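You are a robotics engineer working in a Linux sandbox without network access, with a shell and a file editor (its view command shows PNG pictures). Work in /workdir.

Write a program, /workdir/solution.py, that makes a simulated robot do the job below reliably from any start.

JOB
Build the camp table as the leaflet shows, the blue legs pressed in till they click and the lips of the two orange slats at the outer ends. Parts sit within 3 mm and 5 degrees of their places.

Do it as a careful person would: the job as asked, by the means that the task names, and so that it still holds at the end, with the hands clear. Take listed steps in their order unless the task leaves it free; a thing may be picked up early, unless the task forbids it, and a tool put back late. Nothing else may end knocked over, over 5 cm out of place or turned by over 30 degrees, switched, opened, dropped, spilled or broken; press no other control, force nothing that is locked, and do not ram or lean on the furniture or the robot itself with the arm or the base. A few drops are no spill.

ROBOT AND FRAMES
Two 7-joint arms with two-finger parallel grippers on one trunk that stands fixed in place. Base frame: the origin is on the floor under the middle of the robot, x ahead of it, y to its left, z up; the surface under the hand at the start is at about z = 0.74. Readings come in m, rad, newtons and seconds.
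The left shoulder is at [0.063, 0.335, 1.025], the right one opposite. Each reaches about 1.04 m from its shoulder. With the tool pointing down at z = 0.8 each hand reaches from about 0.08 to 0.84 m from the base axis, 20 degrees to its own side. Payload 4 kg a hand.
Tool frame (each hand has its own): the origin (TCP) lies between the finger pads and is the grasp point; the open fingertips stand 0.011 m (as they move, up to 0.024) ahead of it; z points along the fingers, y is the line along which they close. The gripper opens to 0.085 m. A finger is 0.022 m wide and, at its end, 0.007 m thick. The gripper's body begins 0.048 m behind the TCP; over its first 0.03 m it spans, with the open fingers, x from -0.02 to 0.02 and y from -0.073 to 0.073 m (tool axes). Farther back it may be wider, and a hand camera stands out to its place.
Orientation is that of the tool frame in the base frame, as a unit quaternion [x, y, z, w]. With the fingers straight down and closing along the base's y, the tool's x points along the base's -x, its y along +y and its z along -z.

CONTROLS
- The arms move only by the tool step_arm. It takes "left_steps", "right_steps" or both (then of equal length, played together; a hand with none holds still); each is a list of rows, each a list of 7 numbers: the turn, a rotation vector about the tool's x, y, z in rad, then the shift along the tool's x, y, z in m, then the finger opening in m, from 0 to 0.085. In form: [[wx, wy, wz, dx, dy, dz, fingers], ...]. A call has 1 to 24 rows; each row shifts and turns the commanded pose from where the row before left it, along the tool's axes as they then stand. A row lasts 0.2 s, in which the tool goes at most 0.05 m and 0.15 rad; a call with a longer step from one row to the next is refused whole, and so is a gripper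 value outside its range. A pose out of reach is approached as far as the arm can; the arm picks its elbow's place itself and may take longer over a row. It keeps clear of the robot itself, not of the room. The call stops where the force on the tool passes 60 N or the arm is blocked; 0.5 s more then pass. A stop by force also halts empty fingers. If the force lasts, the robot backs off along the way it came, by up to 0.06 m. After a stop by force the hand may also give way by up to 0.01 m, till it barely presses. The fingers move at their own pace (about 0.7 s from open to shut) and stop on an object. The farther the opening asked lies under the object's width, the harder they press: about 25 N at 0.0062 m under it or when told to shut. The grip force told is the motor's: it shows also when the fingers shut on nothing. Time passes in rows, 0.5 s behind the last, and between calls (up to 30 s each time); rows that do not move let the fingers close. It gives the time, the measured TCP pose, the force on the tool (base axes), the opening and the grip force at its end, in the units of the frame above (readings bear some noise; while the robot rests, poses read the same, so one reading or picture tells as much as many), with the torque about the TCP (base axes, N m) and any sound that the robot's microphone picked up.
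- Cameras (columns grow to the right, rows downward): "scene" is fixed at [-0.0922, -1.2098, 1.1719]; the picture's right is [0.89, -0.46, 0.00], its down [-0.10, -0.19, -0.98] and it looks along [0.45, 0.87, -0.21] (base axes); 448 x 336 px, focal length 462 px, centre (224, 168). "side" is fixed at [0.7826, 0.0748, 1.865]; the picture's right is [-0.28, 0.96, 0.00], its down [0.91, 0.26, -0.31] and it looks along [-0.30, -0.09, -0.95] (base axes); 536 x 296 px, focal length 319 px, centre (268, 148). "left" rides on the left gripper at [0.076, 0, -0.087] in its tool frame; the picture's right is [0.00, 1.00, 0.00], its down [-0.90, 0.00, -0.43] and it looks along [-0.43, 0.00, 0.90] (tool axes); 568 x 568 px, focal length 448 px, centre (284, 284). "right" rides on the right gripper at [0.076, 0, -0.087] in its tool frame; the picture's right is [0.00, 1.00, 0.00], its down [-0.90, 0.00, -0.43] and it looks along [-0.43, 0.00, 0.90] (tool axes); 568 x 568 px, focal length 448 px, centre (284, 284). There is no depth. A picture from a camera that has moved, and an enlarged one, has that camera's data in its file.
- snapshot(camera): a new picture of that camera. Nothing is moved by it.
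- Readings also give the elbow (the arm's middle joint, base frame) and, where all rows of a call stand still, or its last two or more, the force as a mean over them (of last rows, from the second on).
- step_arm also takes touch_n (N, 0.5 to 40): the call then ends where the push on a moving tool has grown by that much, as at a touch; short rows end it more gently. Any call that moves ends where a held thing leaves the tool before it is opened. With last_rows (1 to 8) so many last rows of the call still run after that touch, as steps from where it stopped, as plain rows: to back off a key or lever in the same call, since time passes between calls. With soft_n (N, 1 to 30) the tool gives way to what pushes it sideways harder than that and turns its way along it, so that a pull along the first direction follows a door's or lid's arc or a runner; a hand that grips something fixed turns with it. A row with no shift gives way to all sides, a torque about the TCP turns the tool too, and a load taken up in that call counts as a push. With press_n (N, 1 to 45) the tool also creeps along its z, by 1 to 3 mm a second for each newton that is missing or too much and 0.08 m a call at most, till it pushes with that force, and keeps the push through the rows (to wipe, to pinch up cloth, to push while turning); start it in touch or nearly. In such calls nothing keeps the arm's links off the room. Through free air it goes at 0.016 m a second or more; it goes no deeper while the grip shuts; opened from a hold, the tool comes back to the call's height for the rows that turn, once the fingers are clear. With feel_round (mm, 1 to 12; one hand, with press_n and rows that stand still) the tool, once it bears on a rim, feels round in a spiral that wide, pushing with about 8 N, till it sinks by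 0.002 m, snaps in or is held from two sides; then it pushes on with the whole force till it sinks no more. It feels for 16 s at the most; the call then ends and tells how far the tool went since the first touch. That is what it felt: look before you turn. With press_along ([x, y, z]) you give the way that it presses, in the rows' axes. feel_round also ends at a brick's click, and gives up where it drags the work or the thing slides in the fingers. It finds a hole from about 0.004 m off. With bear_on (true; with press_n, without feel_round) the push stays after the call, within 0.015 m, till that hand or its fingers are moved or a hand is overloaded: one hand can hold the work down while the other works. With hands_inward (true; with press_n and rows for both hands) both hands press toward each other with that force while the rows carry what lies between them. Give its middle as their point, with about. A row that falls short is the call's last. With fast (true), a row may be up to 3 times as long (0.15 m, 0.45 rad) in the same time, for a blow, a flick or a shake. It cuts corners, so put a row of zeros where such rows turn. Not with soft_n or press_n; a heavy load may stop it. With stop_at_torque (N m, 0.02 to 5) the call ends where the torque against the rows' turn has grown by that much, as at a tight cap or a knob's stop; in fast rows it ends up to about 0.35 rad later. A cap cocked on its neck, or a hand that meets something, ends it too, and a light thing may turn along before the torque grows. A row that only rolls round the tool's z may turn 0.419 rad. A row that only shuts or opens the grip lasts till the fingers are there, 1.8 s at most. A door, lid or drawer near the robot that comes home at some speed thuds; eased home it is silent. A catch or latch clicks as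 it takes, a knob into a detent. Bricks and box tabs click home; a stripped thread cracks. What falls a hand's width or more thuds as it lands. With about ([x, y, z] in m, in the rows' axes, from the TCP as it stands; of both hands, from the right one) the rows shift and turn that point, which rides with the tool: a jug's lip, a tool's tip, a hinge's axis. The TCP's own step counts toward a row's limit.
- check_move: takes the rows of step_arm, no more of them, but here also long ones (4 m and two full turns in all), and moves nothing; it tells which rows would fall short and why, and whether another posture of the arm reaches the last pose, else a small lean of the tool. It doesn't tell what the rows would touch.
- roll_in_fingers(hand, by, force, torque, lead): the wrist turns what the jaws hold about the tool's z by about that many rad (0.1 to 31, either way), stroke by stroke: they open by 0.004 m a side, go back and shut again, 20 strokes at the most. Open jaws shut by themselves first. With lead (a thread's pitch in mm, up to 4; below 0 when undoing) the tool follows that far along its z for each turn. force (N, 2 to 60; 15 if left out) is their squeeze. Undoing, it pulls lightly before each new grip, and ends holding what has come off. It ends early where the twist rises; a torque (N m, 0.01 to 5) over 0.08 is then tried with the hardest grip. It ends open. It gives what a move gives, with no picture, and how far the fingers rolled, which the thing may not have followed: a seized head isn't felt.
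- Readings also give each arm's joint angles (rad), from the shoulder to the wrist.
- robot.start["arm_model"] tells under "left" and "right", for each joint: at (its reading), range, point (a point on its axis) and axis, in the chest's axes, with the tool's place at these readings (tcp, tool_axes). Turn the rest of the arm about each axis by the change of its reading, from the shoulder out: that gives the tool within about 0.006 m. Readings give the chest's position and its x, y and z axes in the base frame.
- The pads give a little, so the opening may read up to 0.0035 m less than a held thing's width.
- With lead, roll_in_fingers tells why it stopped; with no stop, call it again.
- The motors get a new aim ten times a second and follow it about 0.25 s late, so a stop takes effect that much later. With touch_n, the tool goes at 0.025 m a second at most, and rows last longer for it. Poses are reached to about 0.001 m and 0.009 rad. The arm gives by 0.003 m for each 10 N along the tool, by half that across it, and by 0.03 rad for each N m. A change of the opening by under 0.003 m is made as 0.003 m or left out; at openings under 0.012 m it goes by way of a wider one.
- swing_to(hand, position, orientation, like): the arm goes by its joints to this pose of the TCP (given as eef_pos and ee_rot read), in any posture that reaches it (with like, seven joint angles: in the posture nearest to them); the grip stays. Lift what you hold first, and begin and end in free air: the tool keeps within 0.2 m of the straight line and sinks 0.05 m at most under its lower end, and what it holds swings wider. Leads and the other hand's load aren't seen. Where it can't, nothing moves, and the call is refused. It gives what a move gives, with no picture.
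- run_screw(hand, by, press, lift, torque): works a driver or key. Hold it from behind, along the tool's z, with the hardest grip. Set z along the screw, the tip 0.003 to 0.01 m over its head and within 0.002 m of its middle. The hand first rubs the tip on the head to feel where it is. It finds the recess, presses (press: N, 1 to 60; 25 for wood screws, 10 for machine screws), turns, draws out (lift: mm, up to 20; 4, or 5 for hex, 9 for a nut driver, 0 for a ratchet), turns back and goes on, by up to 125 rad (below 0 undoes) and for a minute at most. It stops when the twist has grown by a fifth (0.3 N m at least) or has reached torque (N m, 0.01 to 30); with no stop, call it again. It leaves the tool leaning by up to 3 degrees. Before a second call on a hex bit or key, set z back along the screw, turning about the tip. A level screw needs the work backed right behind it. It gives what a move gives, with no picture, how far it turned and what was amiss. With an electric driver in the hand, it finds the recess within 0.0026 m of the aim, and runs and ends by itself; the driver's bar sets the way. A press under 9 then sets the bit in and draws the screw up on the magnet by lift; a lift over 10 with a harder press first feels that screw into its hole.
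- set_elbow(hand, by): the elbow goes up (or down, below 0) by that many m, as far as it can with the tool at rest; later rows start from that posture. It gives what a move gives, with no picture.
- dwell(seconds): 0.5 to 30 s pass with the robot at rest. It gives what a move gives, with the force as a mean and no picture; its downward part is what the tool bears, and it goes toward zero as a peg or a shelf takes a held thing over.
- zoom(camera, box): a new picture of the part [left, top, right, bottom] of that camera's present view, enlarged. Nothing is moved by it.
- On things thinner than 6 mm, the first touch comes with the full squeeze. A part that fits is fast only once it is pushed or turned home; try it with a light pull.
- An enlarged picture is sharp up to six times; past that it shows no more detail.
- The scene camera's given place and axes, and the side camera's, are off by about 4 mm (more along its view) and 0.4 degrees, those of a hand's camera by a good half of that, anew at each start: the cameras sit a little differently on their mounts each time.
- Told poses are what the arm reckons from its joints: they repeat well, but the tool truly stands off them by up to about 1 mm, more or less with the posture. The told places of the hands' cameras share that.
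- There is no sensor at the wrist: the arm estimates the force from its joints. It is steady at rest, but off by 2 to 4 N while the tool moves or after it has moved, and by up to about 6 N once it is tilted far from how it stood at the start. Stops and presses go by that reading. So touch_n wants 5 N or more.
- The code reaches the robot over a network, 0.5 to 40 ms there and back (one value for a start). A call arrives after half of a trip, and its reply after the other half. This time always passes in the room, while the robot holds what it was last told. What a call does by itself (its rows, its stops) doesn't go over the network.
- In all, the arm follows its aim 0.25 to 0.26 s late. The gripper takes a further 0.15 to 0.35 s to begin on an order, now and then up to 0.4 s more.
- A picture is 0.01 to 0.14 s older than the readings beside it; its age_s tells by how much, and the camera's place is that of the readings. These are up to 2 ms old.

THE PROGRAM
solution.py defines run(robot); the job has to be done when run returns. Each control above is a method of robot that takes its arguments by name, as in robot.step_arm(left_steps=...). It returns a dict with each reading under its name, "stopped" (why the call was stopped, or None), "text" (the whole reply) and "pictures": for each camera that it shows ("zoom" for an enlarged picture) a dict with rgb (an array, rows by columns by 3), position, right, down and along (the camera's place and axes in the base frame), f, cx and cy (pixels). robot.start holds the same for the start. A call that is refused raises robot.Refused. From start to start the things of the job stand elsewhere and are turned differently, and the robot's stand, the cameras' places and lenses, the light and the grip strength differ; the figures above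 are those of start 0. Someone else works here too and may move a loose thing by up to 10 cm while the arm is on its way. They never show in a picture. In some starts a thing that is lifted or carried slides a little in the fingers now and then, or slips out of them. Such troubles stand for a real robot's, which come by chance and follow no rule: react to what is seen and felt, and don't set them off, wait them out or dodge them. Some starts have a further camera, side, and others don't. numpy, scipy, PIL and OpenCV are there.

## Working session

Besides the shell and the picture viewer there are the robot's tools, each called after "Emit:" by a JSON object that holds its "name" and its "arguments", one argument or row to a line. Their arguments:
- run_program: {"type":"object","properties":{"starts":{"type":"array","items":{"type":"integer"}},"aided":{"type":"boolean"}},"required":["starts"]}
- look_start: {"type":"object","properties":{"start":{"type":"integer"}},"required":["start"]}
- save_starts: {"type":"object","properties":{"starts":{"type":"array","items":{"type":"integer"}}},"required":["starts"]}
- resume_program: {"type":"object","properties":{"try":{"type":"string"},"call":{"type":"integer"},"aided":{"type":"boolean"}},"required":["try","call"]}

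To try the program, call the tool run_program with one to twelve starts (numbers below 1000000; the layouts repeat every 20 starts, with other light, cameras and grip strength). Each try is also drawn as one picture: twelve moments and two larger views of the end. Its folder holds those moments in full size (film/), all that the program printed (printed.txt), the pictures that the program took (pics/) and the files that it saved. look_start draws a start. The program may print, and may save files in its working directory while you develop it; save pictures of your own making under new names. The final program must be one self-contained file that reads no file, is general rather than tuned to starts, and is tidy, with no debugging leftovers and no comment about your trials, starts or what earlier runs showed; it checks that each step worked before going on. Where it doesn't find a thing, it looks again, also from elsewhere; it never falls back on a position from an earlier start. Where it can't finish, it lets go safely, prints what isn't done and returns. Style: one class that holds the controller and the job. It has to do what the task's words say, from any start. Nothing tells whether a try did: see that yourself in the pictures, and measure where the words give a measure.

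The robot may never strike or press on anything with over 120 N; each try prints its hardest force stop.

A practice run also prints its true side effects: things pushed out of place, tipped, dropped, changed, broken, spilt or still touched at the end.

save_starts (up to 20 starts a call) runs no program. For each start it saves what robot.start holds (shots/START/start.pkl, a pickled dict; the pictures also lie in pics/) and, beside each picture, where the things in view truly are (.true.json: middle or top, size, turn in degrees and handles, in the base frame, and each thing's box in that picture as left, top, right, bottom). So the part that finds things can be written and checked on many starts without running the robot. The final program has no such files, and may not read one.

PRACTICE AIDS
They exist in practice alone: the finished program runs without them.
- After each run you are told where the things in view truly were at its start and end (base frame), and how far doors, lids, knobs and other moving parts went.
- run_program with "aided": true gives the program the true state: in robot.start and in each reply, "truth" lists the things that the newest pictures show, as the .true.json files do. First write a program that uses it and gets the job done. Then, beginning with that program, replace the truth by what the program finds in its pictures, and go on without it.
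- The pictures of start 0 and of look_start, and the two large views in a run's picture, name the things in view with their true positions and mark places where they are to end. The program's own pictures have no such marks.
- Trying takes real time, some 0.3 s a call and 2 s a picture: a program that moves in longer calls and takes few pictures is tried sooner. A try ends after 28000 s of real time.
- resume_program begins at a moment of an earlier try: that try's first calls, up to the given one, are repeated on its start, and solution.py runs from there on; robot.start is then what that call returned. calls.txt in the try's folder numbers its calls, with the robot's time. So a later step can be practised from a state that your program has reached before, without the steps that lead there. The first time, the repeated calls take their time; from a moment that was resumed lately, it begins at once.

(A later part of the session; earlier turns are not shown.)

```bash
cd /workdir; cat mk.sh mkd.sh; cat devtail.py; cat devdrop.py; cat tmp/st.py; cat lg.sh; ls runs; cp -r src old/src_022
```

```text
#!/bin/bash
cd /workdir; cat src/*.py devtail.py > solution.py; [ -n "$1" ] && echo "$1" >> solution.py; python -c "import solution"
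#!/bin/bash
cd /workdir; cat src/*.py devtail.py devdrop.py > solution.py; echo 'TableBuilder.PATIENCE = 4' >> solution.py; [ -n "$1" ] && echo "$1" >> solution.py; python -c "import solution"


# ---- dev only
import pickle, time, traceback
np.set_printoptions(suppress=True, linewidth=250, precision=1)
DEV = SimpleNamespace(n=0, depth=0, file=None, rec=[], t0=time.time(), b=None, quiet=0)
def log(*a):
    print('%4d %s' % (DEV.n, ' ' * DEV.depth), *a, file=DEV.file, flush=True)
def ps(p):
    r = Rotation.from_matrix(p[:3, :3]).as_euler('xyz', degrees=True)
    return '[%.1f %.1f %.1f|%.1f %.1f %.1f]' % (*p[:3, 3] * 1000, *r)
def brief(x):
    if isinstance(x, np.ndarray): return ps(x) if x.shape == (4, 4) else str(x * 1000)
    if isinstance(x, SimpleNamespace):
        if hasattr(x, 'kind'): return x.kind + ps(x.pose)
        if hasattr(x, 'way'): return 'plan(%s %.1f %s)' % (getattr(x, 'hand', 'over'), x.cost, brief(x.way))
        if hasattr(x, 'opening'): return 'way' + ps(x.tool) + '%.0f' % (x.opening * 1000)
        return '.'
    if isinstance(x, (list, tuple)):
        return '%d items' % len(x) if isinstance(x, list) else '(' + ','.join(map(brief, x)) + ')'
    return '%.4g' % x if isinstance(x, float) else str(x)
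class Rec:
    def __init__(s, r):
        s.r = r; s.start = r.start; s.Refused = r.Refused
        DEV.rec.append(('start', {}, {k: v for k, v in r.start.items() if k != 'pictures'}))
    def __getattr__(s, name):
        def f(**k):
            try: r = getattr(s.r, name)(**k)
            except s.Refused as e:
                DEV.rec.append((name, k, str(e))); log('REFUSED', name, e); raise
            DEV.n += 1
            DEV.rec.append((name, k, {a: v for a, v in r.items() if a != 'pictures'}))
            if name in ('set_elbow', 'swing_to'): log(name, np.array(r[k['hand'] + '_joint angles']).round(2).tolist(), k['hand'], np.array(r[k['hand'] + '_elbow']) * 1000)
            if name != 'set_elbow' and 'out of reach' in r.get('text', ''): log('SHORT', r['text'].split('arm can:')[1].split('\n')[0][:100])
            if name != 'snapshot':
                for h in HANDS:
                    if h + '_steps' in k or k.get('hand') == h:
                        p = shift(*r[h + '_eef_pos']); p[:3, :3] = Rotation.from_quat(r[h + '_ee_rot']).as_matrix()
                        log('>', h[0], len(k.get(h + '_steps', [])), ps(p), 'F', np.array(r[h + '_contact_force']), 'w %.1f' % (r[h + '_opening'] * 1000), 'q7 %.2f' % r[h + '_joint angles'][6], (r['stopped'] or '')[8:70], r.get('heard') or '')
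            else: log('> pic', k['camera'])
            return r
        return f
def traced(name):
    m = getattr(TableBuilder, name)
    def f(self, *a, **k):
        log(name, *map(brief, a), '' if name != 'fill' else 't=%.0f clock=%.0f' % (time.time() - DEV.t0, self.reading['clock'])); DEV.depth += 1
        try: r = m(self, *a, **k)
        except Setback as e:
            log('SETBACK', e) if not hasattr(e, 'told') else None; e.told = 1; raise
        finally: DEV.depth -= 1
        if r is not None and not isinstance(r, list): log(name, '=', brief(r))
        if name in ('explore', 'review'):
            log('   ', ' '.join(brief(p) for p in self.loose(*self.KIT)), 'missing', [k for k in self.KIT if self.missing(k)])
            log('    mat', ps(self.mat.pose), [ps(f.pose) for f in self.fixtures if f.shape is LEAFLET])
        return r
    setattr(TableBuilder, name, f)
for _n in 'explore review fill take set_down lay_aside shift_aside hand_over insert line_up feed bear_down press_home confirm square_up let_go withdraw inspect take_stock find_parts check_built check_loose finish_started regrasp'.split():
    if hasattr(TableBuilder, _n): traced(_n)
_measure = TableBuilder.measure
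def measure_(self, things, views, *a, **k):
    r = _measure(self, things, views, *a, **k)
    d = (r.poses[0] - things[0].pose)[:3, 3] * 1000
    log('fit' if not DEV.quiet else 'sfit', things[0].kind + ('+%d' % (len(things) - 1) if len(things) > 1 else ''), 'v%d' % len(views), ps(r.poses[0]), 'd', d, '%.1f' % np.degrees(angle_between(r.poses[0], things[0].pose)), 'n%d s%.2f' % (r.count, r.share), '' if r.good else 'BAD')
    if hasattr(DEV, 'hook'): DEV.hook(self, things, views, r)
    return r
TableBuilder.measure = measure_
_weigh = TableBuilder.weigh
def weigh_(self, *a):
    DEV.quiet = 1; w = _weigh(self, *a); DEV.quiet = 0
    if w: log('weight %.0f' % w, brief(a[0]))
    return w
TableBuilder.weigh = weigh_
def run(robot, name='log.txt'):
    DEV.file = open(name, 'w')
    try:
        DEV.b = TableBuilder(Rec(robot)); DEV.b.build()
    except Exception:
        log(traceback.format_exc().replace('\n', '\n%d ' % DEV.n)); print(traceback.format_exc()[-600:])
    finally:
        log('END t=%.0f' % (time.time() - DEV.t0))
        if name == 'log.txt': pickle.dump(DEV.rec, open('rec.pkl', 'wb'))
# ---- dev only: lets parts fall on purpose, to exercise the recovery
DROP = SimpleNamespace(rng=None, armed=None, done=0, most=5, chance={}, seen=set())
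_line_up = TableBuilder.line_up
def line_up_(self, hand, key, *a):
    if DROP.rng is None:
        DROP.rng = np.random.default_rng(int(np.asarray(self.robot.start['pictures']['scene']['rgb']).sum()) if 'pictures' in self.robot.start else 0)
        DROP.chance = CHANCES[DROP.rng.integers(len(CHANCES))]
    if key not in DROP.seen:
        DROP.seen.add(key)
        if DROP.done < DROP.most and DROP.rng.random() < DROP.chance.get(key[0], 0):
            DROP.armed = hand; DROP.done += 1
    return _line_up(self, hand, key, *a)
TableBuilder.line_up = line_up_
_play = TableBuilder.play
def play_(self, paths, **guard):
    hand = DROP.armed
    if hand in paths and self.held[hand] and len(paths[hand]) > 4:
        DROP.armed = None; path = paths[hand]; j = int(DROP.rng.integers(0, min(len(path), 23))); aim = self.aim[hand]; rows = []
        for i, pose in enumerate((path + [path[-1]] * 3)[:min(j + 2, 24)]):
            step, aim = inverse(aim) @ pose, pose
            rows.append([*Rotation.from_matrix(step[:3, :3]).as_rotvec(), *step[:3, 3], self.held[hand].width + 0.008 if i >= j else 0.0])
        log('DROP', self.held[hand].kind, 'row', j, 'of', len(path))
        self.robot.step_arm(**{hand + '_steps': np.array(rows).tolist()})
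        self.robot.step_arm(**{hand + '_steps': [[0, 0, 0, 0, 0, 0, self.held[hand].width + 0.008]]})
        self.reading = self.robot.step_arm(**{hand + '_steps': [[0.0] * 7]})
        self.aim[hand] = self.tool(hand); self.settle(1.0)
        return False
    return _play(self, paths, **guard)
TableBuilder.play = play_
CHANCES = [dict(leg=.8, rail=.5, bamboo=.4, orange=.5), dict(skid=.4, rail=.6, bamboo=.5, orange=.7), dict(bamboo=.6, orange=1)]
"""state(run, call): a TableBuilder with the model as the log has it"""
import sys,os,re,pickle; sys.path.insert(0,"/workdir"); os.environ['NEW']='1'
from vt import *
from PIL import Image
def rundir(x): return sorted(glob.glob('/workdir/runs/*%s*'%x))[-1]
def P(s):
    v=[float(x) for x in s.replace('|',' ').split()]; p=shift(*np.array(v[:3])/1000); p[:3,:3]=Rotation.from_euler('xyz',v[3:],degrees=True).as_matrix(); return p
def ps(p):
    r = Rotation.from_matrix(p[:3, :3]).as_euler('xyz', degrees=True)
    return '[%.1f %.1f %.1f|%.1f %.1f %.1f]' % (*p[:3, 3] * 1000, *r)
def state(run,call):
    d=rundir(run); rec=pickle.load(open(d+'/rec.pkl','rb'))
    b=TableBuilder(SimpleNamespace(start=rec[0][2])); L=[l for l in open(d+'/log.txt') if l.split()[0].isdigit() and int(l.split()[0])<=call]
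    rec=[r for r in rec if not isinstance(r[2],str)]
    b.reading=next(r[2] for r in rec[call::-1] if 'left_opening' in r[2]); b.aim={h:b.tool(h) for h in HANDS}
    lines=[l for l in L if " missing [" in l]; parse=lambda l:[new_part(k,P(s)) for k,s in re.findall(r'(\w+)\[([^\]|]*\|[^\]]*)\]',l)]
    m=re.findall(r'\[([^\]\[|]*\|[^\]]*)\]',[l for l in L if '  mat [' in l][0]); b.mat=body(MAT,P(m[0])); top=b.mat.pose[2,3]; b.table=top-MAT_THICKNESS
    b.fixtures=[body(LEAFLET,P(x)) for x in m[1:]]; b.parts=parse(lines[0])
    for part in b.loose(*SLATS)+list(filter(stands,b.parts)):
        b.fixtures.append(body(CUP if part.kind=='leg' else RACK,shift(*part.pose[:2,3],top)@turn('z',heading(b.mat.pose))))
    b.choose_site(); b.parts=parse(lines[-1]); miss=eval(lines[-1].split('missing')[1])
    sp=[re.search(r'\[([^\]]*)\]',l).group(1) for l in L if re.search(r' fit spine\S* v\d+ ',l) and 'BAD' not in l]
    for key in b.slots:
        if b.missing(key[0])>(key[0] in miss) and all(b.slots[k] for k in parents(key)):
            pose=b.goal(key)
            if key==SPINE: s=P(sp[-1]); pose=shift(*s[:2,3],pose[2,3])@turn('z',heading(pose)+wrap(heading(s)-heading(pose),np.pi))
            b.slots[key]=new_part(key[0],pose); b.parts.append(b.slots[key])
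    return b
def pics(run):
    d=rundir(run); rec=[r for r in pickle.load(open(d+'/rec.pkl','rb')) if not isinstance(r[2],str)]
    fs=sorted([f for f in glob.glob(d+'/pics/*.png') if '/000_' not in f],key=lambda f:int(f.split('/')[-1].split('_')[0]))
    return {n:(f,next(r[2] for r in rec[n::-1] if 'left_opening' in r[2])) for n,f in zip([i for i,r in enumerate(rec) if r[0]=='snapshot'],fs)}
_cal={}
def views(run,a,b=None):
    D=pics(run); out=[]
    if run not in _cal:
        _cal[run]={}
        for h in HANDS:
            Q=[load(f) for f,_ in D.values() if f.endswith(h+'.png')][:5]
            res=fit([body(pads_shape(85.1),np.eye(4))],[make_view(p,MOUNT) for p in Q],(1.6, 1.6, 2.6, 0.25, 0.25, 0.25),MOUNT); _cal[run][h]=inverse(res.motion)@MOUNT,colour_cast(Q)
    for n in (a if b is None else [n for n in D if a<=n<=b]):
        f,r=D[n]; h='left' if f.endswith('left.png') else 'right'; p=load(f); tool=camera_pose(p)@inverse(MOUNT); M,C=_cal[run][h]
        v=make_view(p,tool@M,[body(fingers_shape(round(r[h+'_opening']*1000)),tool)],C); v.tool=tool; v.n=n; out.append(v)
    return out
def show(V,things,size=420,cols=3,at=None,half=130,name='a'):
    ims=[]
    for v in V:
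        im=draw(v,things,scale=2) if things else cv2.resize(v.rgb,None,fx=2,fy=2)
        if at is not None:
            u=np.clip(project(v,np.array([at]))[0][0].astype(int),half,568-half)*2; im=im[u[1]-2*half:u[1]+2*half,u[0]-2*half:u[0]+2*half]
        im=cv2.resize(im,(size,size),interpolation=cv2.INTER_AREA); cv2.putText(im,str(v.n),(4,16),0,.5,(255,255,0)); ims.append(im)
    while len(ims)%cols: ims.append(ims[0]*0)
    Image.fromarray(np.vstack([np.hstack(ims[i:i+cols]) for i in range(0,len(ims),cols)])).save('/workdir/tmp/%s.png'%name)
#!/bin/bash
# lg.sh RUN from to [grep -v pattern]
d=$(ls -d /workdir/runs/*$1* | tail -1); awk -v a=$2 -v b=$3 '$1+0>=a && $1+0<=b' $d/log.txt | grep -v '> pic' | grep -vE "${4:-zzzz}" | sed -E 's/ +/ /g; s/\[ /[/g; s/-0\.0([] |])/0\1/g; s/\.0([] |])/\1/g' | cut -c1-170
002_start0
003_start0
004_start0
005_start20
005_start21
005_start22
005_start23
005_start24
005_start25
005_start26
005_start27
005_start28
005_start29
006_start16
007_start16
008_start16
009_start16
010_start42
010_start43
010_start45
010_start50
010_start53
010_start57
010_start58
010_start59
011_start60
012_start60
013_start60
014_start60
014_start65
015_start60
015_start65
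016_start61
016_start62
016_start64
016_start66
016_start67
016_start68
017_start69
017_start70
017_start71
017_start72
017_start73
018_start69
018_start70
018_start71
018_start72
019_start80
019_start81
019_start82
019_start84
019_start86
019_start87
020_start85
020_start88
020_start93
020_start94
020_start95
020_start98
021_start3
022_start100
022_start101
022_start104
022_start105
022_start107
022_start109
022_start110
022_start111
```

```bash
cd /workdir; ./mk.sh 'TableBuilder.PATIENCE = 5'
```

```text
(no output)
```

Emit:
{"name": "run_program", "arguments": {
  "starts": [116,117,119,122,126,132,134,135]
}}

```text
start 116: the program ran to its end; ended at 869 s after 706 calls; force stops 0; side effects: none; picture: runs/023_start116/film.png
truly, at the start (base frame, m): table spine middle [0.488, 0.072, 0.767], turned 16.0 degrees; black table skid middle [0.698, 0.441, 0.767], turned -13.0 degrees; pegged table rail middle [0.664, 0.086, 0.77], turned -90.0 degrees; black table skid middle [0.73, -0.314, 0.767], turned -162.0 degrees; pegged table rail middle [0.714, 0.086, 0.77], turned -90.0 degrees; bamboo slat middle [0.529, 0.491, 0.769], turned -90.0 degrees; bamboo slat middle [0.529, 0.423, 0.769], turned -90.0 degrees; bamboo slat middle [0.529, 0.355, 0.769], turned -90.0 degrees; bamboo slat middle [0.529, -0.095, 0.769], turned -90.0 degrees; bamboo slat middle [0.529, -0.163, 0.769], turned -90.0 degrees; orange edge slat middle [0.529, 0.287, 0.773], turned -90.0 degrees; orange edge slat middle [0.529, -0.231, 0.773], turned -90.0 degrees; blue table leg middle [0.444, -0.304, 0.813], turned -90.0 degrees; blue table leg middle [0.499, -0.304, 0.813], turned -90.0 degrees; blue table leg middle [0.554, -0.304, 0.813], turned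 -90.0 degrees; blue table leg middle [0.609, -0.304, 0.813], turned -90.0 degrees
truly, at the end (base frame, m): table spine middle [0.506, 0.093, 0.767], turned 90.0 degrees; black table skid middle [0.506, 0.198, 0.767], turned -90.0 degrees; pegged table rail middle [0.437, 0.093, 0.854], turned -90.0 degrees; black table skid middle [0.506, -0.012, 0.767], turned -90.0 degrees; pegged table rail middle [0.577, 0.093, 0.854], turned -90.0 degrees; bamboo slat middle [0.507, 0.009, 0.863], turned -90.0 degrees; bamboo slat middle [0.507, 0.177, 0.863], turned -90.0 degrees; bamboo slat middle [0.507, 0.135, 0.863], turned -90.0 degrees; bamboo slat middle [0.507, 0.093, 0.863], turned -90.0 degrees; bamboo slat middle [0.507, 0.051, 0.863], turned -90.0 degrees; orange edge slat middle [0.507, 0.219, 0.868], turned 90.0 degrees; orange edge slat middle [0.507, -0.033, 0.868], turned -90.0 degrees; blue table leg middle [0.436, -0.012, 0.808], turned -60.0 degrees; blue table leg middle [0.436, 0.198, 0.808], turned -30.0 degrees; blue table leg middle [0.576, 0.199, 0.808], turned -30.0 degrees; slat rest middle [0.529, 0.389, 0.759], turned -90.0 degrees
the table is built

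start 117: the program ran to its end; ended at 802 s after 626 calls; force stops 0; side effects: none; picture: runs/023_start117/film.png
truly, at the start (base frame, m): table spine middle [0.464, 0.017, 0.767], turned -105.0 degrees; black table skid middle [0.705, 0.412, 0.752], turned 170.0 degrees; pegged table rail middle [0.603, 0.04, 0.77], turned -90.0 degrees; black table skid middle [0.688, -0.274, 0.765], turned 79.0 degrees; pegged table rail middle [0.658, -0.004, 0.77], turned 88.0 degrees; bamboo slat middle [0.468, 0.445, 0.769], turned -90.0 degrees; bamboo slat middle [0.468, 0.377, 0.769], turned -90.0 degrees; bamboo slat middle [0.468, 0.309, 0.769], turned -90.0 degrees; bamboo slat middle [0.468, -0.141, 0.769], turned -90.0 degrees; bamboo slat middle [0.468, -0.209, 0.769], turned -90.0 degrees; orange edge slat middle [0.468, 0.241, 0.773], turned -90.0 degrees; orange edge slat middle [0.468, -0.277, 0.773], turned -90.0 degrees; blue table leg middle [0.383, -0.35, 0.813], turned -90.0 degrees; blue table leg middle [0.438, -0.35, 0.813], turned -90.0 degrees; blue table leg middle [0.493, -0.35, 0.813], turned -90.0 degrees; blue table leg middle [0.548, -0.35, 0.813], turned -90.0 degrees
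truly, at the end (base frame, m): table spine middle [0.45, 0.051, 0.767], turned -90.0 degrees; black table skid middle [0.451, -0.054, 0.767], turned 91.0 degrees; pegged table rail middle [0.38, 0.051, 0.854], turned -90.0 degrees; black table skid middle [0.45, 0.157, 0.767], turned 90.0 degrees; pegged table rail middle [0.521, 0.052, 0.854], turned 90.0 degrees; bamboo slat middle [0.451, -0.032, 0.863], turned -90.0 degrees; bamboo slat middle [0.45, 0.135, 0.863], turned -90.0 degrees; bamboo slat middle [0.45, 0.094, 0.863], turned -89.0 degrees; bamboo slat middle [0.451, 0.051, 0.863], turned -89.0 degrees; bamboo slat middle [0.451, 0.01, 0.863], turned -90.0 degrees; orange edge slat middle [0.45, 0.178, 0.868], turned 90.0 degrees; orange edge slat middle [0.451, -0.075, 0.868], turned -90.0 degrees; blue table leg middle [0.381, -0.055, 0.808], turned -59.0 degrees; blue table leg middle [0.52, 0.157, 0.808], turned -30.0 degrees; blue table leg middle [0.38, 0.156, 0.808], turned -29.0 degrees; blue table leg middle [0.521, -0.053, 0.808], turned -60.0 degrees
the table is built

start 119: the program ran to its end; ended at 937 s after 728 calls; force stops 0; side effects: none; picture: runs/023_start119/film.png
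truly, at the start (base frame, m): table spine middle [0.279, 0.106, 0.767], turned 116.0 degrees; black table skid middle [0.618, 0.445, 0.752], turned -170.0 degrees; pegged table rail middle [0.492, -0.121, 0.77], turned -91.0 degrees; black table skid middle [0.524, -0.357, 0.767], turned 151.0 degrees; pegged table rail middle [0.548, 0.133, 0.77], turned -96.0 degrees; bamboo slat middle [0.355, 0.484, 0.769], turned -90.0 degrees; bamboo slat middle [0.355, 0.416, 0.769], turned -90.0 degrees; bamboo slat middle [0.355, 0.348, 0.769], turned -90.0 degrees; bamboo slat middle [0.357, -0.102, 0.769], turned -90.0 degrees; bamboo slat middle [0.357, -0.17, 0.769], turned -90.0 degrees; orange edge slat middle [0.356, 0.28, 0.773], turned -90.0 degrees; orange edge slat middle [0.357, -0.238, 0.773], turned -90.0 degrees; blue table leg middle [0.272, -0.311, 0.813], turned -90.0 degrees; blue table leg middle [0.327, -0.311, 0.813], turned -90.0 degrees; blue table leg middle [0.382, -0.311, 0.813], turned -90.0 degrees; blue table leg middle [0.437, -0.31, 0.813], turned -90.0 degrees
truly, at the end (base frame, m): table spine middle [0.361, 0.088, 0.767], turned 91.0 degrees; black table skid middle [0.362, -0.018, 0.767], turned 91.0 degrees; pegged table rail middle [0.431, 0.088, 0.854], turned -89.0 degrees; black table skid middle [0.36, 0.193, 0.767], turned 91.0 degrees; pegged table rail middle [0.291, 0.086, 0.854], turned -89.0 degrees; bamboo slat middle [0.362, 0.003, 0.863], turned -89.0 degrees; bamboo slat middle [0.361, 0.172, 0.863], turned -89.0 degrees; bamboo slat middle [0.361, 0.129, 0.863], turned -89.0 degrees; bamboo slat middle [0.362, 0.088, 0.863], turned -89.0 degrees; bamboo slat middle [0.362, 0.045, 0.863], turned -89.0 degrees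; orange edge slat middle [0.36, 0.213, 0.868], turned 91.0 degrees; orange edge slat middle [0.362, -0.038, 0.868], turned -89.0 degrees; blue table leg middle [0.292, -0.018, 0.808], turned -30.0 degrees; blue table leg middle [0.29, 0.192, 0.808], turned -29.0 degrees; blue table leg middle [0.43, 0.194, 0.808], turned -29.0 degrees; green hiking shorts middle [0.479, -0.592, 0.773], its own corners (two of the hem, then the upper outer ends) [[0.432, -0.582, 0.741], [0.437, -0.699, 0.741], [0.546, -0.714, 0.745], [0.572, -0.565, 0.743]], the middle of its top edge [0.501, -0.669, 0.741], 19% lying open
setback: the spine is no longer where it was
setback: the left hand met something on its way to the orange
the table is built

start 122: the program ran to its end; ended at 936 s after 715 calls; force stops 0; side effects: none; picture: runs/023_start122/film.png
truly, at the start (base frame, m): table spine middle [0.429, -0.078, 0.767], turned 176.0 degrees; black table skid middle [0.683, 0.315, 0.752], turned 3.0 degrees; pegged table rail middle [0.586, 0.014, 0.77], turned -90.0 degrees; black table skid middle [0.694, -0.32, 0.752], turned -179.0 degrees; pegged table rail middle [0.636, 0.014, 0.77], turned -90.0 degrees; bamboo slat middle [0.449, 0.418, 0.769], turned -90.0 degrees; bamboo slat middle [0.449, 0.35, 0.769], turned -90.0 degrees; bamboo slat middle [0.45, 0.282, 0.769], turned -90.0 degrees; bamboo slat middle [0.452, -0.168, 0.769], turned -90.0 degrees; bamboo slat middle [0.453, -0.236, 0.769], turned -90.0 degrees; orange edge slat middle [0.45, 0.214, 0.773], turned -90.0 degrees; orange edge slat middle [0.453, -0.304, 0.773], turned -90.0 degrees; blue table leg middle [0.369, -0.378, 0.813], turned -90.0 degrees; blue table leg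 middle [0.424, -0.377, 0.813], turned -90.0 degrees; blue table leg middle [0.479, -0.377, 0.813], turned -90.0 degrees; blue table leg middle [0.534, -0.377, 0.813], turned -90.0 degrees
truly, at the end (base frame, m): table spine middle [0.452, 0.022, 0.767], turned -89.0 degrees; black table skid middle [0.45, 0.127, 0.767], turned 91.0 degrees; pegged table rail middle [0.383, 0.021, 0.854], turned -89.0 degrees; black table skid middle [0.455, -0.083, 0.767], turned -89.0 degrees; pegged table rail middle [0.523, 0.024, 0.854], turned -89.0 degrees; bamboo slat middle [0.455, -0.062, 0.863], turned -89.0 degrees; bamboo slat middle [0.451, 0.106, 0.863], turned -89.0 degrees; bamboo slat middle [0.452, 0.064, 0.863], turned -89.0 degrees; bamboo slat middle [0.452, 0.022, 0.863], turned -89.0 degrees; bamboo slat middle [0.454, -0.02, 0.863], turned -89.0 degrees; orange edge slat middle [0.45, 0.148, 0.868], turned 91.0 degrees; orange edge slat middle [0.456, -0.104, 0.868], turned -89.0 degrees; blue table leg middle [0.385, -0.084, 0.808], turned -58.0 degrees; blue table leg middle [0.525, -0.082, 0.808], turned -59.0 degrees; blue table leg middle [0.38, 0.126, 0.808], turned -20.0 degrees; blue table leg middle [0.52, 0.129, 0.808], turned -47.0 degrees
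setback: the bamboo left the left hand
the table is built

start 126: the program ran to its end; ended at 1034 s after 780 calls; force stops 0; side effects: none; picture: runs/023_start126/film.png
truly, at the start (base frame, m): table spine middle [0.528, 0.067, 0.767], turned 32.0 degrees; black table skid middle [0.821, 0.424, 0.76], turned 68.0 degrees; pegged table rail middle [0.693, 0.102, 0.77], turned -89.0 degrees; black table skid middle [0.787, -0.209, 0.763], turned 32.0 degrees; pegged table rail middle [0.743, 0.103, 0.77], turned -89.0 degrees; bamboo slat middle [0.549, 0.504, 0.769], turned -89.0 degrees; bamboo slat middle [0.55, 0.436, 0.769], turned -89.0 degrees; bamboo slat middle [0.552, 0.368, 0.769], turned -89.0 degrees; bamboo slat middle [0.562, -0.082, 0.769], turned -89.0 degrees; bamboo slat middle [0.563, -0.15, 0.769], turned -89.0 degrees; orange edge slat middle [0.553, 0.3, 0.773], turned -89.0 degrees; orange edge slat middle [0.565, -0.218, 0.773], turned -89.0 degrees; blue table leg middle [0.481, -0.293, 0.813], turned -89.0 degrees; blue table leg middle [0.536, -0.292, 0.813], turned -89.0 degrees; blue table leg middle [0.591, -0.291, 0.813], turned -89.0 degrees; blue table leg middle [0.646, -0.289, 0.813], turned -89.0 degrees
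truly, at the end (base frame, m): table spine middle [0.534, 0.108, 0.767], turned 91.0 degrees; black table skid middle [0.532, 0.213, 0.767], turned -89.0 degrees; pegged table rail middle [0.464, 0.106, 0.854], turned -89.0 degrees; black table skid middle [0.535, 0.002, 0.767], turned 91.0 degrees; pegged table rail middle [0.604, 0.108, 0.854], turned 91.0 degrees; bamboo slat middle [0.535, 0.023, 0.863], turned -89.0 degrees; bamboo slat middle [0.533, 0.191, 0.863], turned -89.0 degrees; bamboo slat middle [0.533, 0.149, 0.863], turned -89.0 degrees; bamboo slat middle [0.534, 0.107, 0.863], turned -89.0 degrees; bamboo slat middle [0.534, 0.065, 0.863], turned -89.0 degrees; orange edge slat middle [0.532, 0.233, 0.868], turned 91.0 degrees; orange edge slat middle [0.536, -0.019, 0.868], turned -89.0 degrees; blue table leg middle [0.602, 0.214, 0.808], turned -88.0 degrees; blue table leg middle [0.605, 0.004, 0.808], turned -58.0 degrees; blue table leg middle [0.465, 0.001, 0.808], turned -58.0 degrees; blue table leg middle [0.462, 0.211, 0.808], turned -27.0 degrees
setback: the skid does not sit in its place
the table is built

start 132: the program ran to its end; ended at 811 s after 621 calls; force stops 0; side effects: none; picture: runs/023_start132/film.png
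truly, at the start (base frame, m): table spine middle [0.411, -0.127, 0.767], turned 178.0 degrees; black table skid middle [0.632, 0.306, 0.767], turned -169.0 degrees; pegged table rail middle [0.601, -0.059, 0.77], turned -92.0 degrees; black table skid middle [0.652, -0.413, 0.767], turned -58.0 degrees; pegged table rail middle [0.651, -0.061, 0.77], turned -92.0 degrees; bamboo slat middle [0.479, 0.35, 0.769], turned -92.0 degrees; bamboo slat middle [0.477, 0.282, 0.769], turned -92.0 degrees; bamboo slat middle [0.475, 0.214, 0.769], turned -92.0 degrees; bamboo slat middle [0.46, -0.236, 0.769], turned -92.0 degrees; bamboo slat middle [0.458, -0.304, 0.769], turned -92.0 degrees; orange edge slat middle [0.473, 0.146, 0.773], turned -92.0 degrees; orange edge slat middle [0.456, -0.372, 0.773], turned -92.0 degrees; blue table leg middle [0.369, -0.442, 0.813], turned -92.0 degrees; blue table leg middle [0.424, -0.444, 0.813], turned -92.0 degrees; blue table leg middle [0.479, -0.445, 0.813], turned -92.0 degrees; blue table leg middle [0.534, -0.447, 0.813], turned -92.0 degrees
truly, at the end (base frame, m): table spine middle [0.451, -0.044, 0.767], turned -91.0 degrees; black table skid middle [0.449, -0.149, 0.767], turned -90.0 degrees; pegged table rail middle [0.381, -0.043, 0.854], turned -91.0 degrees; black table skid middle [0.453, 0.061, 0.767], turned -91.0 degrees; pegged table rail middle [0.522, -0.044, 0.854], turned -91.0 degrees; bamboo slat middle [0.45, -0.128, 0.863], turned -90.0 degrees; bamboo slat middle [0.453, 0.04, 0.863], turned -90.0 degrees; bamboo slat middle [0.453, -0.002, 0.863], turned -91.0 degrees; bamboo slat middle [0.452, -0.044, 0.863], turned -90.0 degrees; bamboo slat middle [0.451, -0.086, 0.863], turned -90.0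 degrees; orange edge slat middle [0.454, 0.082, 0.868], turned 90.0 degrees; orange edge slat middle [0.449, -0.17, 0.868], turned -91.0 degrees; blue table leg middle [0.523, 0.06, 0.808], turned -32.0 degrees; blue table leg middle [0.383, 0.062, 0.808], turned -2.0 degrees; blue table leg middle [0.379, -0.149, 0.808], turned -31.0 degrees; blue table leg middle [0.519, -0.15, 0.808], turned -63.0 degrees
the table is built

start 134: the program ran to its end; ended at 997 s after 773 calls; force stops 0; side effects: none; picture: runs/023_start134/film.png
truly, at the start (base frame, m): table spine middle [0.357, 0.01, 0.767], turned 150.0 degrees; black table skid middle [0.586, 0.277, 0.765], turned 90.0 degrees; pegged table rail middle [0.503, 0.04, 0.77], turned -90.0 degrees; black table skid middle [0.641, -0.264, 0.76], turned -66.0 degrees; pegged table rail middle [0.553, 0.04, 0.77], turned -90.0 degrees; bamboo slat middle [0.368, 0.445, 0.769], turned -90.0 degrees; bamboo slat middle [0.368, 0.377, 0.769], turned -90.0 degrees; bamboo slat middle [0.368, 0.309, 0.769], turned -90.0 degrees; bamboo slat middle [0.368, -0.141, 0.769], turned -90.0 degrees; bamboo slat middle [0.368, -0.209, 0.769], turned -90.0 degrees; orange edge slat middle [0.368, 0.241, 0.773], turned -90.0 degrees; orange edge slat middle [0.368, -0.277, 0.773], turned -90.0 degrees; blue table leg middle [0.283, -0.35, 0.813], turned -90.0 degrees; blue table leg middle [0.338, -0.35, 0.813], turned -90.0 degrees; blue table leg middle [0.393, -0.35, 0.813], turned -90.0 degrees; blue table leg middle [0.448, -0.35, 0.813], turned -90.0 degrees
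truly, at the end (base frame, m): table spine middle [0.372, 0.049, 0.767], turned 90.0 degrees; black table skid middle [0.372, 0.154, 0.767], turned 90.0 degrees; pegged table rail middle [0.303, 0.048, 0.854], turned -90.0 degrees; black table skid middle [0.373, -0.056, 0.767], turned -90.0 degrees; pegged table rail middle [0.442, 0.049, 0.854], turned -90.0 degrees; bamboo slat middle [0.373, -0.036, 0.863], turned -90.0 degrees; bamboo slat middle [0.373, 0.132, 0.863], turned -90.0 degrees; bamboo slat middle [0.372, 0.091, 0.863], turned -90.0 degrees; bamboo slat middle [0.372, 0.048, 0.863], turned -90.0 degrees; bamboo slat middle [0.373, 0.007, 0.863], turned -90.0 degrees; orange edge slat middle [0.372, 0.174, 0.868], turned 90.0 degrees; orange edge slat middle [0.373, -0.078, 0.868], turned -90.0 degrees; blue table leg middle [0.303, -0.057, 0.808], turned -29.0 degrees; blue table leg middle [0.443, -0.056, 0.808], turned -60.0 degrees; blue table leg middle [0.302, 0.154, 0.808], turned -30.0 degrees; blue table leg middle [0.442, 0.154, 0.808], turned -30.0 degrees
setback: the spine left the left hand
setback: the skid left the left hand
setback: the right hand met something on its way to the orange
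the table is built

start 135: the program ran to its end; ended at 781 s after 630 calls; force stops 0; side effects: none; picture: runs/023_start135/film.png
truly, at the start (base frame, m): table spine middle [0.397, 0.033, 0.767], turned 83.0 degrees; black table skid middle [0.713, 0.269, 0.761], turned -82.0 degrees; pegged table rail middle [0.587, 0.007, 0.77], turned -90.0 degrees; black table skid middle [0.652, -0.381, 0.767], turned -169.0 degrees; pegged table rail middle [0.637, 0.007, 0.77], turned -90.0 degrees; bamboo slat middle [0.45, 0.411, 0.769], turned -90.0 degrees; bamboo slat middle [0.45, 0.343, 0.769], turned -90.0 degrees; bamboo slat middle [0.45, 0.275, 0.769], turned -90.0 degrees; bamboo slat middle [0.453, -0.175, 0.769], turned -90.0 degrees; bamboo slat middle [0.453, -0.243, 0.769], turned -90.0 degrees; orange edge slat middle [0.451, 0.207, 0.773], turned -90.0 degrees; orange edge slat middle [0.453, -0.311, 0.773], turned -90.0 degrees; blue table leg middle [0.369, -0.384, 0.813], turned -90.0 degrees; blue table leg middle [0.424, -0.384, 0.813], turned -90.0 degrees; blue table leg middle [0.479, -0.384, 0.813], turned -90.0 degrees; blue table leg middle [0.534, -0.384, 0.813], turned -90.0 degrees
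truly, at the end (base frame, m): table spine middle [0.45, 0.016, 0.767], turned 91.0 degrees; black table skid middle [0.448, 0.121, 0.767], turned -89.0 degrees; pegged table rail middle [0.381, 0.015, 0.854], turned -89.0 degrees; black table skid middle [0.453, -0.089, 0.767], turned -89.0 degrees; pegged table rail middle [0.52, 0.018, 0.854], turned -89.0 degrees; bamboo slat middle [0.453, -0.068, 0.863], turned -89.0 degrees; bamboo slat middle [0.449, 0.101, 0.863], turned -89.0 degrees; bamboo slat middle [0.45, 0.059, 0.863], turned -89.0 degrees; bamboo slat middle [0.451, 0.016, 0.863], turned -89.0 degrees; bamboo slat middle [0.452, -0.025, 0.863], turned -89.0 degrees; orange edge slat middle [0.448, 0.142, 0.868], turned 91.0 degrees; orange edge slat middle [0.454, -0.11, 0.868], turned -89.0 degrees; blue table leg middle [0.383, -0.09, 0.808], turned -58.0 degrees; blue table leg middle [0.523, -0.088, 0.808], turned -59.0 degrees; blue table leg middle [0.378, 0.12, 0.808], turned -28.0 degrees; blue table leg middle [0.518, 0.123, 0.808], turned -59.0 degrees
the table is built
```

```bash
cd /workdir; for s in 119 122 126 134; do echo == $s; ./lg.sh 023_start$s 0 9999 | grep -E 'SETBACK|DROP|END|SHORT|REFUSED'; done
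```

```text
== 119
 41 SETBACK the spine is no longer where it was
 644 SETBACK the left hand met something on its way to the orange
 728 END t=837
== 122
 444 SETBACK the bamboo left the left hand
 715 END t=810
== 126
 135 SETBACK the skid does not sit in its place
 780 END t=851
== 134
 46 SETBACK the spine left the left hand
 94 SETBACK the skid left the left hand
 634 SETBACK the right hand met something on its way to the orange
 773 END t=842
```

```bash
cd /workdir; ./lg.sh 023_start119 630 668 'sfit|weight'; echo; ./lg.sh 023_start134 620 660 'sfit|weight'
```

```text
 631 > r 2 [360.3 212.3 1031.8|179.9 0 0.7] F [-0.3 -2.2 -1. ] w 60.8 q7 -0.98 
 633 fit spine+13 v2 [360.1 87.9 766.7|0 0 90.6] d [-0.3 0.4 0. ] 0.1 n1467 s0.74 
 633 fit rail v2 [289.7 85.8 847.7|0 0 90.8] d [-0.6 -0.4 0. ] 0.3 n92 s0.33 
 633 fit rail v2 [430.3 88.3 847.7|0 0 90.4] d [-0.1 0.2 0. ] 0 n95 s0.70 
 633 fit orange v2 [359.7 213.1 863.3|-0.5 -0.1 0.6] d [0.2 0.3 0.6] 0.5 n511 s0.77 
 633 fill (orange,-3) t=753 clock=807
 634 > r 19 [360.6 -520.6 1018.4|-179.7 0.1 -17.2] F [-1.7 0. -0.6] w 60.8 q7 0.46 
 634 take left orange[355.9 -237.1 768.5|0.1 0 -179.9] way[0 0 21.5|180 0 180]58 
 635 > l 20 [357.8 -236.4 898.1|-179.9 -0.2 0.1] F [-1.5 -0.1 -0.6] w 57.2 q7 -0.91 
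 637 fit orange v1 [356.2 -236.8 768.8|0.1 -0.1 -179.8] d [0.3 0.3 0.3] 0.2 n255 s0.75 
 638 > l 2 [358.4 -236.4 829.1|-179.9 -0.2 0.1] F [-1. -0.9 -0.9] w 57.2 q7 -0.89 
 640 fit orange v1 [356.1 -236.7 768.7|0 0 -179.8] d [-0.1 0. -0.1] 0.1 n225 s0.67 
 640 fit orange v2 [356.2 -236.7 768.7|-0.1 0 -179.8] d [0.1 -0. 0. ] 0.1 n480 s0.71 
 640 fit orange v2 [356.2 -236.7 768.7|-0.1 0 -179.8] d [0. 0. -0.] 0 n480 s0.71 
 640 fit orange v2 [356.3 -237.7 768.6|0.2 0.2 0.2] d [0.1 -1. -0.2] 0.2 n480 s0.43 
 641 > l 1 [358.7 -236.2 820.4|-179.9 -0.2 0.1] F [0.5 -1.9 -1. ] w 57.2 q7 -0.89 
 643 > l 4 [358.5 -235.9 788.4|-179.9 -0.2 0.1] F [-1.5 -0.1 0.9] w 57.2 q7 -0.87 
 644 > l 3 [358.7 -236.4 809.1|-179.9 -0.2 0.1] F [-0.3 -1.3 -1.2] w 57.2 q7 -0.87 
 644 SETBACK the left hand met something on its way to the orange
 644 withdraw 
 645 > l 1 [358.6 -236.4 808.7|-179.9 -0.2 0.1] F [-0.3 -1.3 -1.1] w 57.2 q7 -0.87 
 646 > l 3 [359.3 -236 848.7|-179.9 -0.2 0.1] F [-1.6 -0.2 -0.7] w 57.2 q7 -0.89 
 646 review 
 647 > l 23 [360.4 518.9 1020.9|-179.7 0.2 17.4] F [-0.1 -0.4 -1.2] w 57.2 q7 0.50 
 648 > r 6 [360.2 -316.1 1009|179.8 -25.1 -0.2] F [0.2 -1.1 -0.9] w 85.1 q7 -0.32 
 651 > r 1 [389.7 -316.7 1008.7|180 -25 -0.3] F [-1. -1.6 -0.8] w 85.1 q7 -0.26 
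 654 > r 5 [390.2 -157.4 1008.8|180 -25.1 -0.3] F [-0.2 -2.5 0.1] w 85.1 q7 -0.98 
 657 > r 1 [361.1 -155.9 1008.6|179.8 -25.1 -0.3] F [0.2 -1.6 0.2] w 85.1 q7 -1.05 
 660 > r 5 [361.7 7.2 1008.1|179.8 -25.1 -0.2] F [0.2 -2.4 0.4] w 85.1 q7 -1.45 
 663 > r 1 [391.7 7.2 1008|179.8 -25 -0.3] F [-0.6 -0.6 0.3] w 85.1 q7 -1.38 
 666 > r 5 [392 167.7 1006.4|179.6 -25 -0.1] F [-0.6 -3.7 1.7] w 85.1 q7 -1.45 
 668 > r 1 [389.7 168.6 1009.6|179.8 -25.1 0.3] F [0.3 -3.1 0.2] w 85.1 q7 -1.44 

 620 > l 3 [371 -34.5 1033.2|179.8 -0.1 0.3] F [-0.3 0.5 0.1] w 60 q7 -1.06 
 622 fit spine+12 v2 [372.3 48.5 767.3|0 0 90.2] d [0.2 -0.2 0. ] 0 n1959 s0.72 
 622 fit rail v2 [302.2 48.3 848.3|0 0 89.9] d [0.1 0. 0. ] 0 n294 s0.75 
 622 fit rail v2 [442.2 49 848.3|0 0 90.1] d [0.1 -0.1 -0. ] 0 n278 s0.74 
 622 fit bamboo v2 [372.8 -35.4 863.4|-0.1 0 0.4] d [1. -0.3 0.1] 0.1 n342 s0.95 
 622 fill (orange,3) t=710 clock=804
 623 > l 14 [359.4 519.9 1020.6|179.9 -0.2 17.2] F [0.3 -0.4 1.1] w 60 q7 0.28 
 623 take right orange[367.3 241.4 769.2|0.8 0.2 180] way[0 0 21.5|180 0 0]58 
 624 > r 24 [366.9 158.3 912.3|-179.2 0.6 158.2] F [1.8 -0.2 1.2] w 60 q7 1.55 
 625 > r 3 [367.5 242.4 898.5|-179.1 0.3 179.9] F [-0.9 -0.1 1.8] w 60 q7 1.88 
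 627 fit orange v1 [366.8 241.7 768.6|0.6 0.2 -180] d [-0.4 0.3 -0.7] 0.2 n256 s0.74 
 628 > r 2 [368 240.9 828.8|-179 0.3 179.9] F [1.6 -0.2 1.9] w 60 q7 1.86 
 630 fit orange v1 [367.1 241.8 768.8|0.5 0.1 -180] d [0.2 0.1 0.2] 0.2 n225 s0.67 
 630 fit orange v2 [366.9 241.8 768.8|0.3 0.1 -180] d [-0.2 0. 0. ] 0.2 n481 s0.70 
 630 fit orange v2 [366.9 241.8 768.8|0.1 0.1 -180] d [-0. 0. -0.] 0.1 n481 s0.70 
 630 fit orange v2 [366.9 240.8 769.3|-0.4 0.1 0.1] d [-0. -1. 0.5] 0.3 n480 s0.40 
 631 > r 1 [367.3 239.7 820.3|-179.7 0.1 179.9] F [-0.3 0.4 2.3] w 60 q7 1.85 
 633 > r 4 [367.7 239.6 788|-179.7 0.1 179.9] F [3.4 1.8 4.1] w 60 q7 1.84 
 634 > r 3 [367 239.9 808.5|-179.7 0.1 179.9] F [1.1 -1.9 -0.1] w 60 q7 1.85 
 634 SETBACK the right hand met something on its way to the orange
 634 withdraw 
 635 > r 1 [367.2 239.8 808|-179.7 0.1 179.9] F [1.1 -2. -0.1] w 60 q7 1.85 
 636 > r 3 [367.4 240.1 848.5|-179.7 0.1 179.9] F [1. -0.8 0.6] w 60 q7 1.86 
 636 review 
 637 > r 24 [363.3 -351.5 996|180 -0.1 26.7] F [0.8 -0.6 3.2] w 60 q7 0.56 
 638 > r 6 [362.4 -519.1 1020.6|-179.9 -0.1 -16.8] F [2.2 0.2 1.5] w 60 q7 0.35 
 639 > l 10 [359 160.8 1009.1|-179.9 -24.8 0] F [-0.8 -0.7 0.1] w 85.2 q7 -0.85 
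 642 > l 1 [396.9 161 1009|180 -24.6 0] F [-2.4 -0.4 -0.2] w 85.2 q7 -0.93 
 645 > l 5 [395.9 321 1009.8|179.9 -24.8 0] F [-0.8 -2.2 0. ] w 85.2 q7 0.04 
 648 > l 1 [359.5 320.9 1009.6|-179.9 -25 0] F [-1.5 -0.3 -0.4] w 85.2 q7 0.07 
 651 > l 9 [358.4 -30 1008.1|-179.6 -24.7 -0.1] F [-0.9 -0.2 0.4] w 85.2 q7 -1.71 
 653 > l 1 [360.6 -31.9 1010.5|-179.9 -24.8 0] F [-0.9 -0.4 -0.9] w 85.2 q7 -1.70 
 656 > l 2 [403.1 -31.8 1010.4|-179.8 -24.8 -0.2] F [-2.6 -1. -0.8] w 84.9 q7 -1.62 
 659 > l 5 [403.2 128.1 1010.4|-180 -25.1 -0.1] F [-1.2 0.2 -0.9] w 85.2 q7 -1.22 
```

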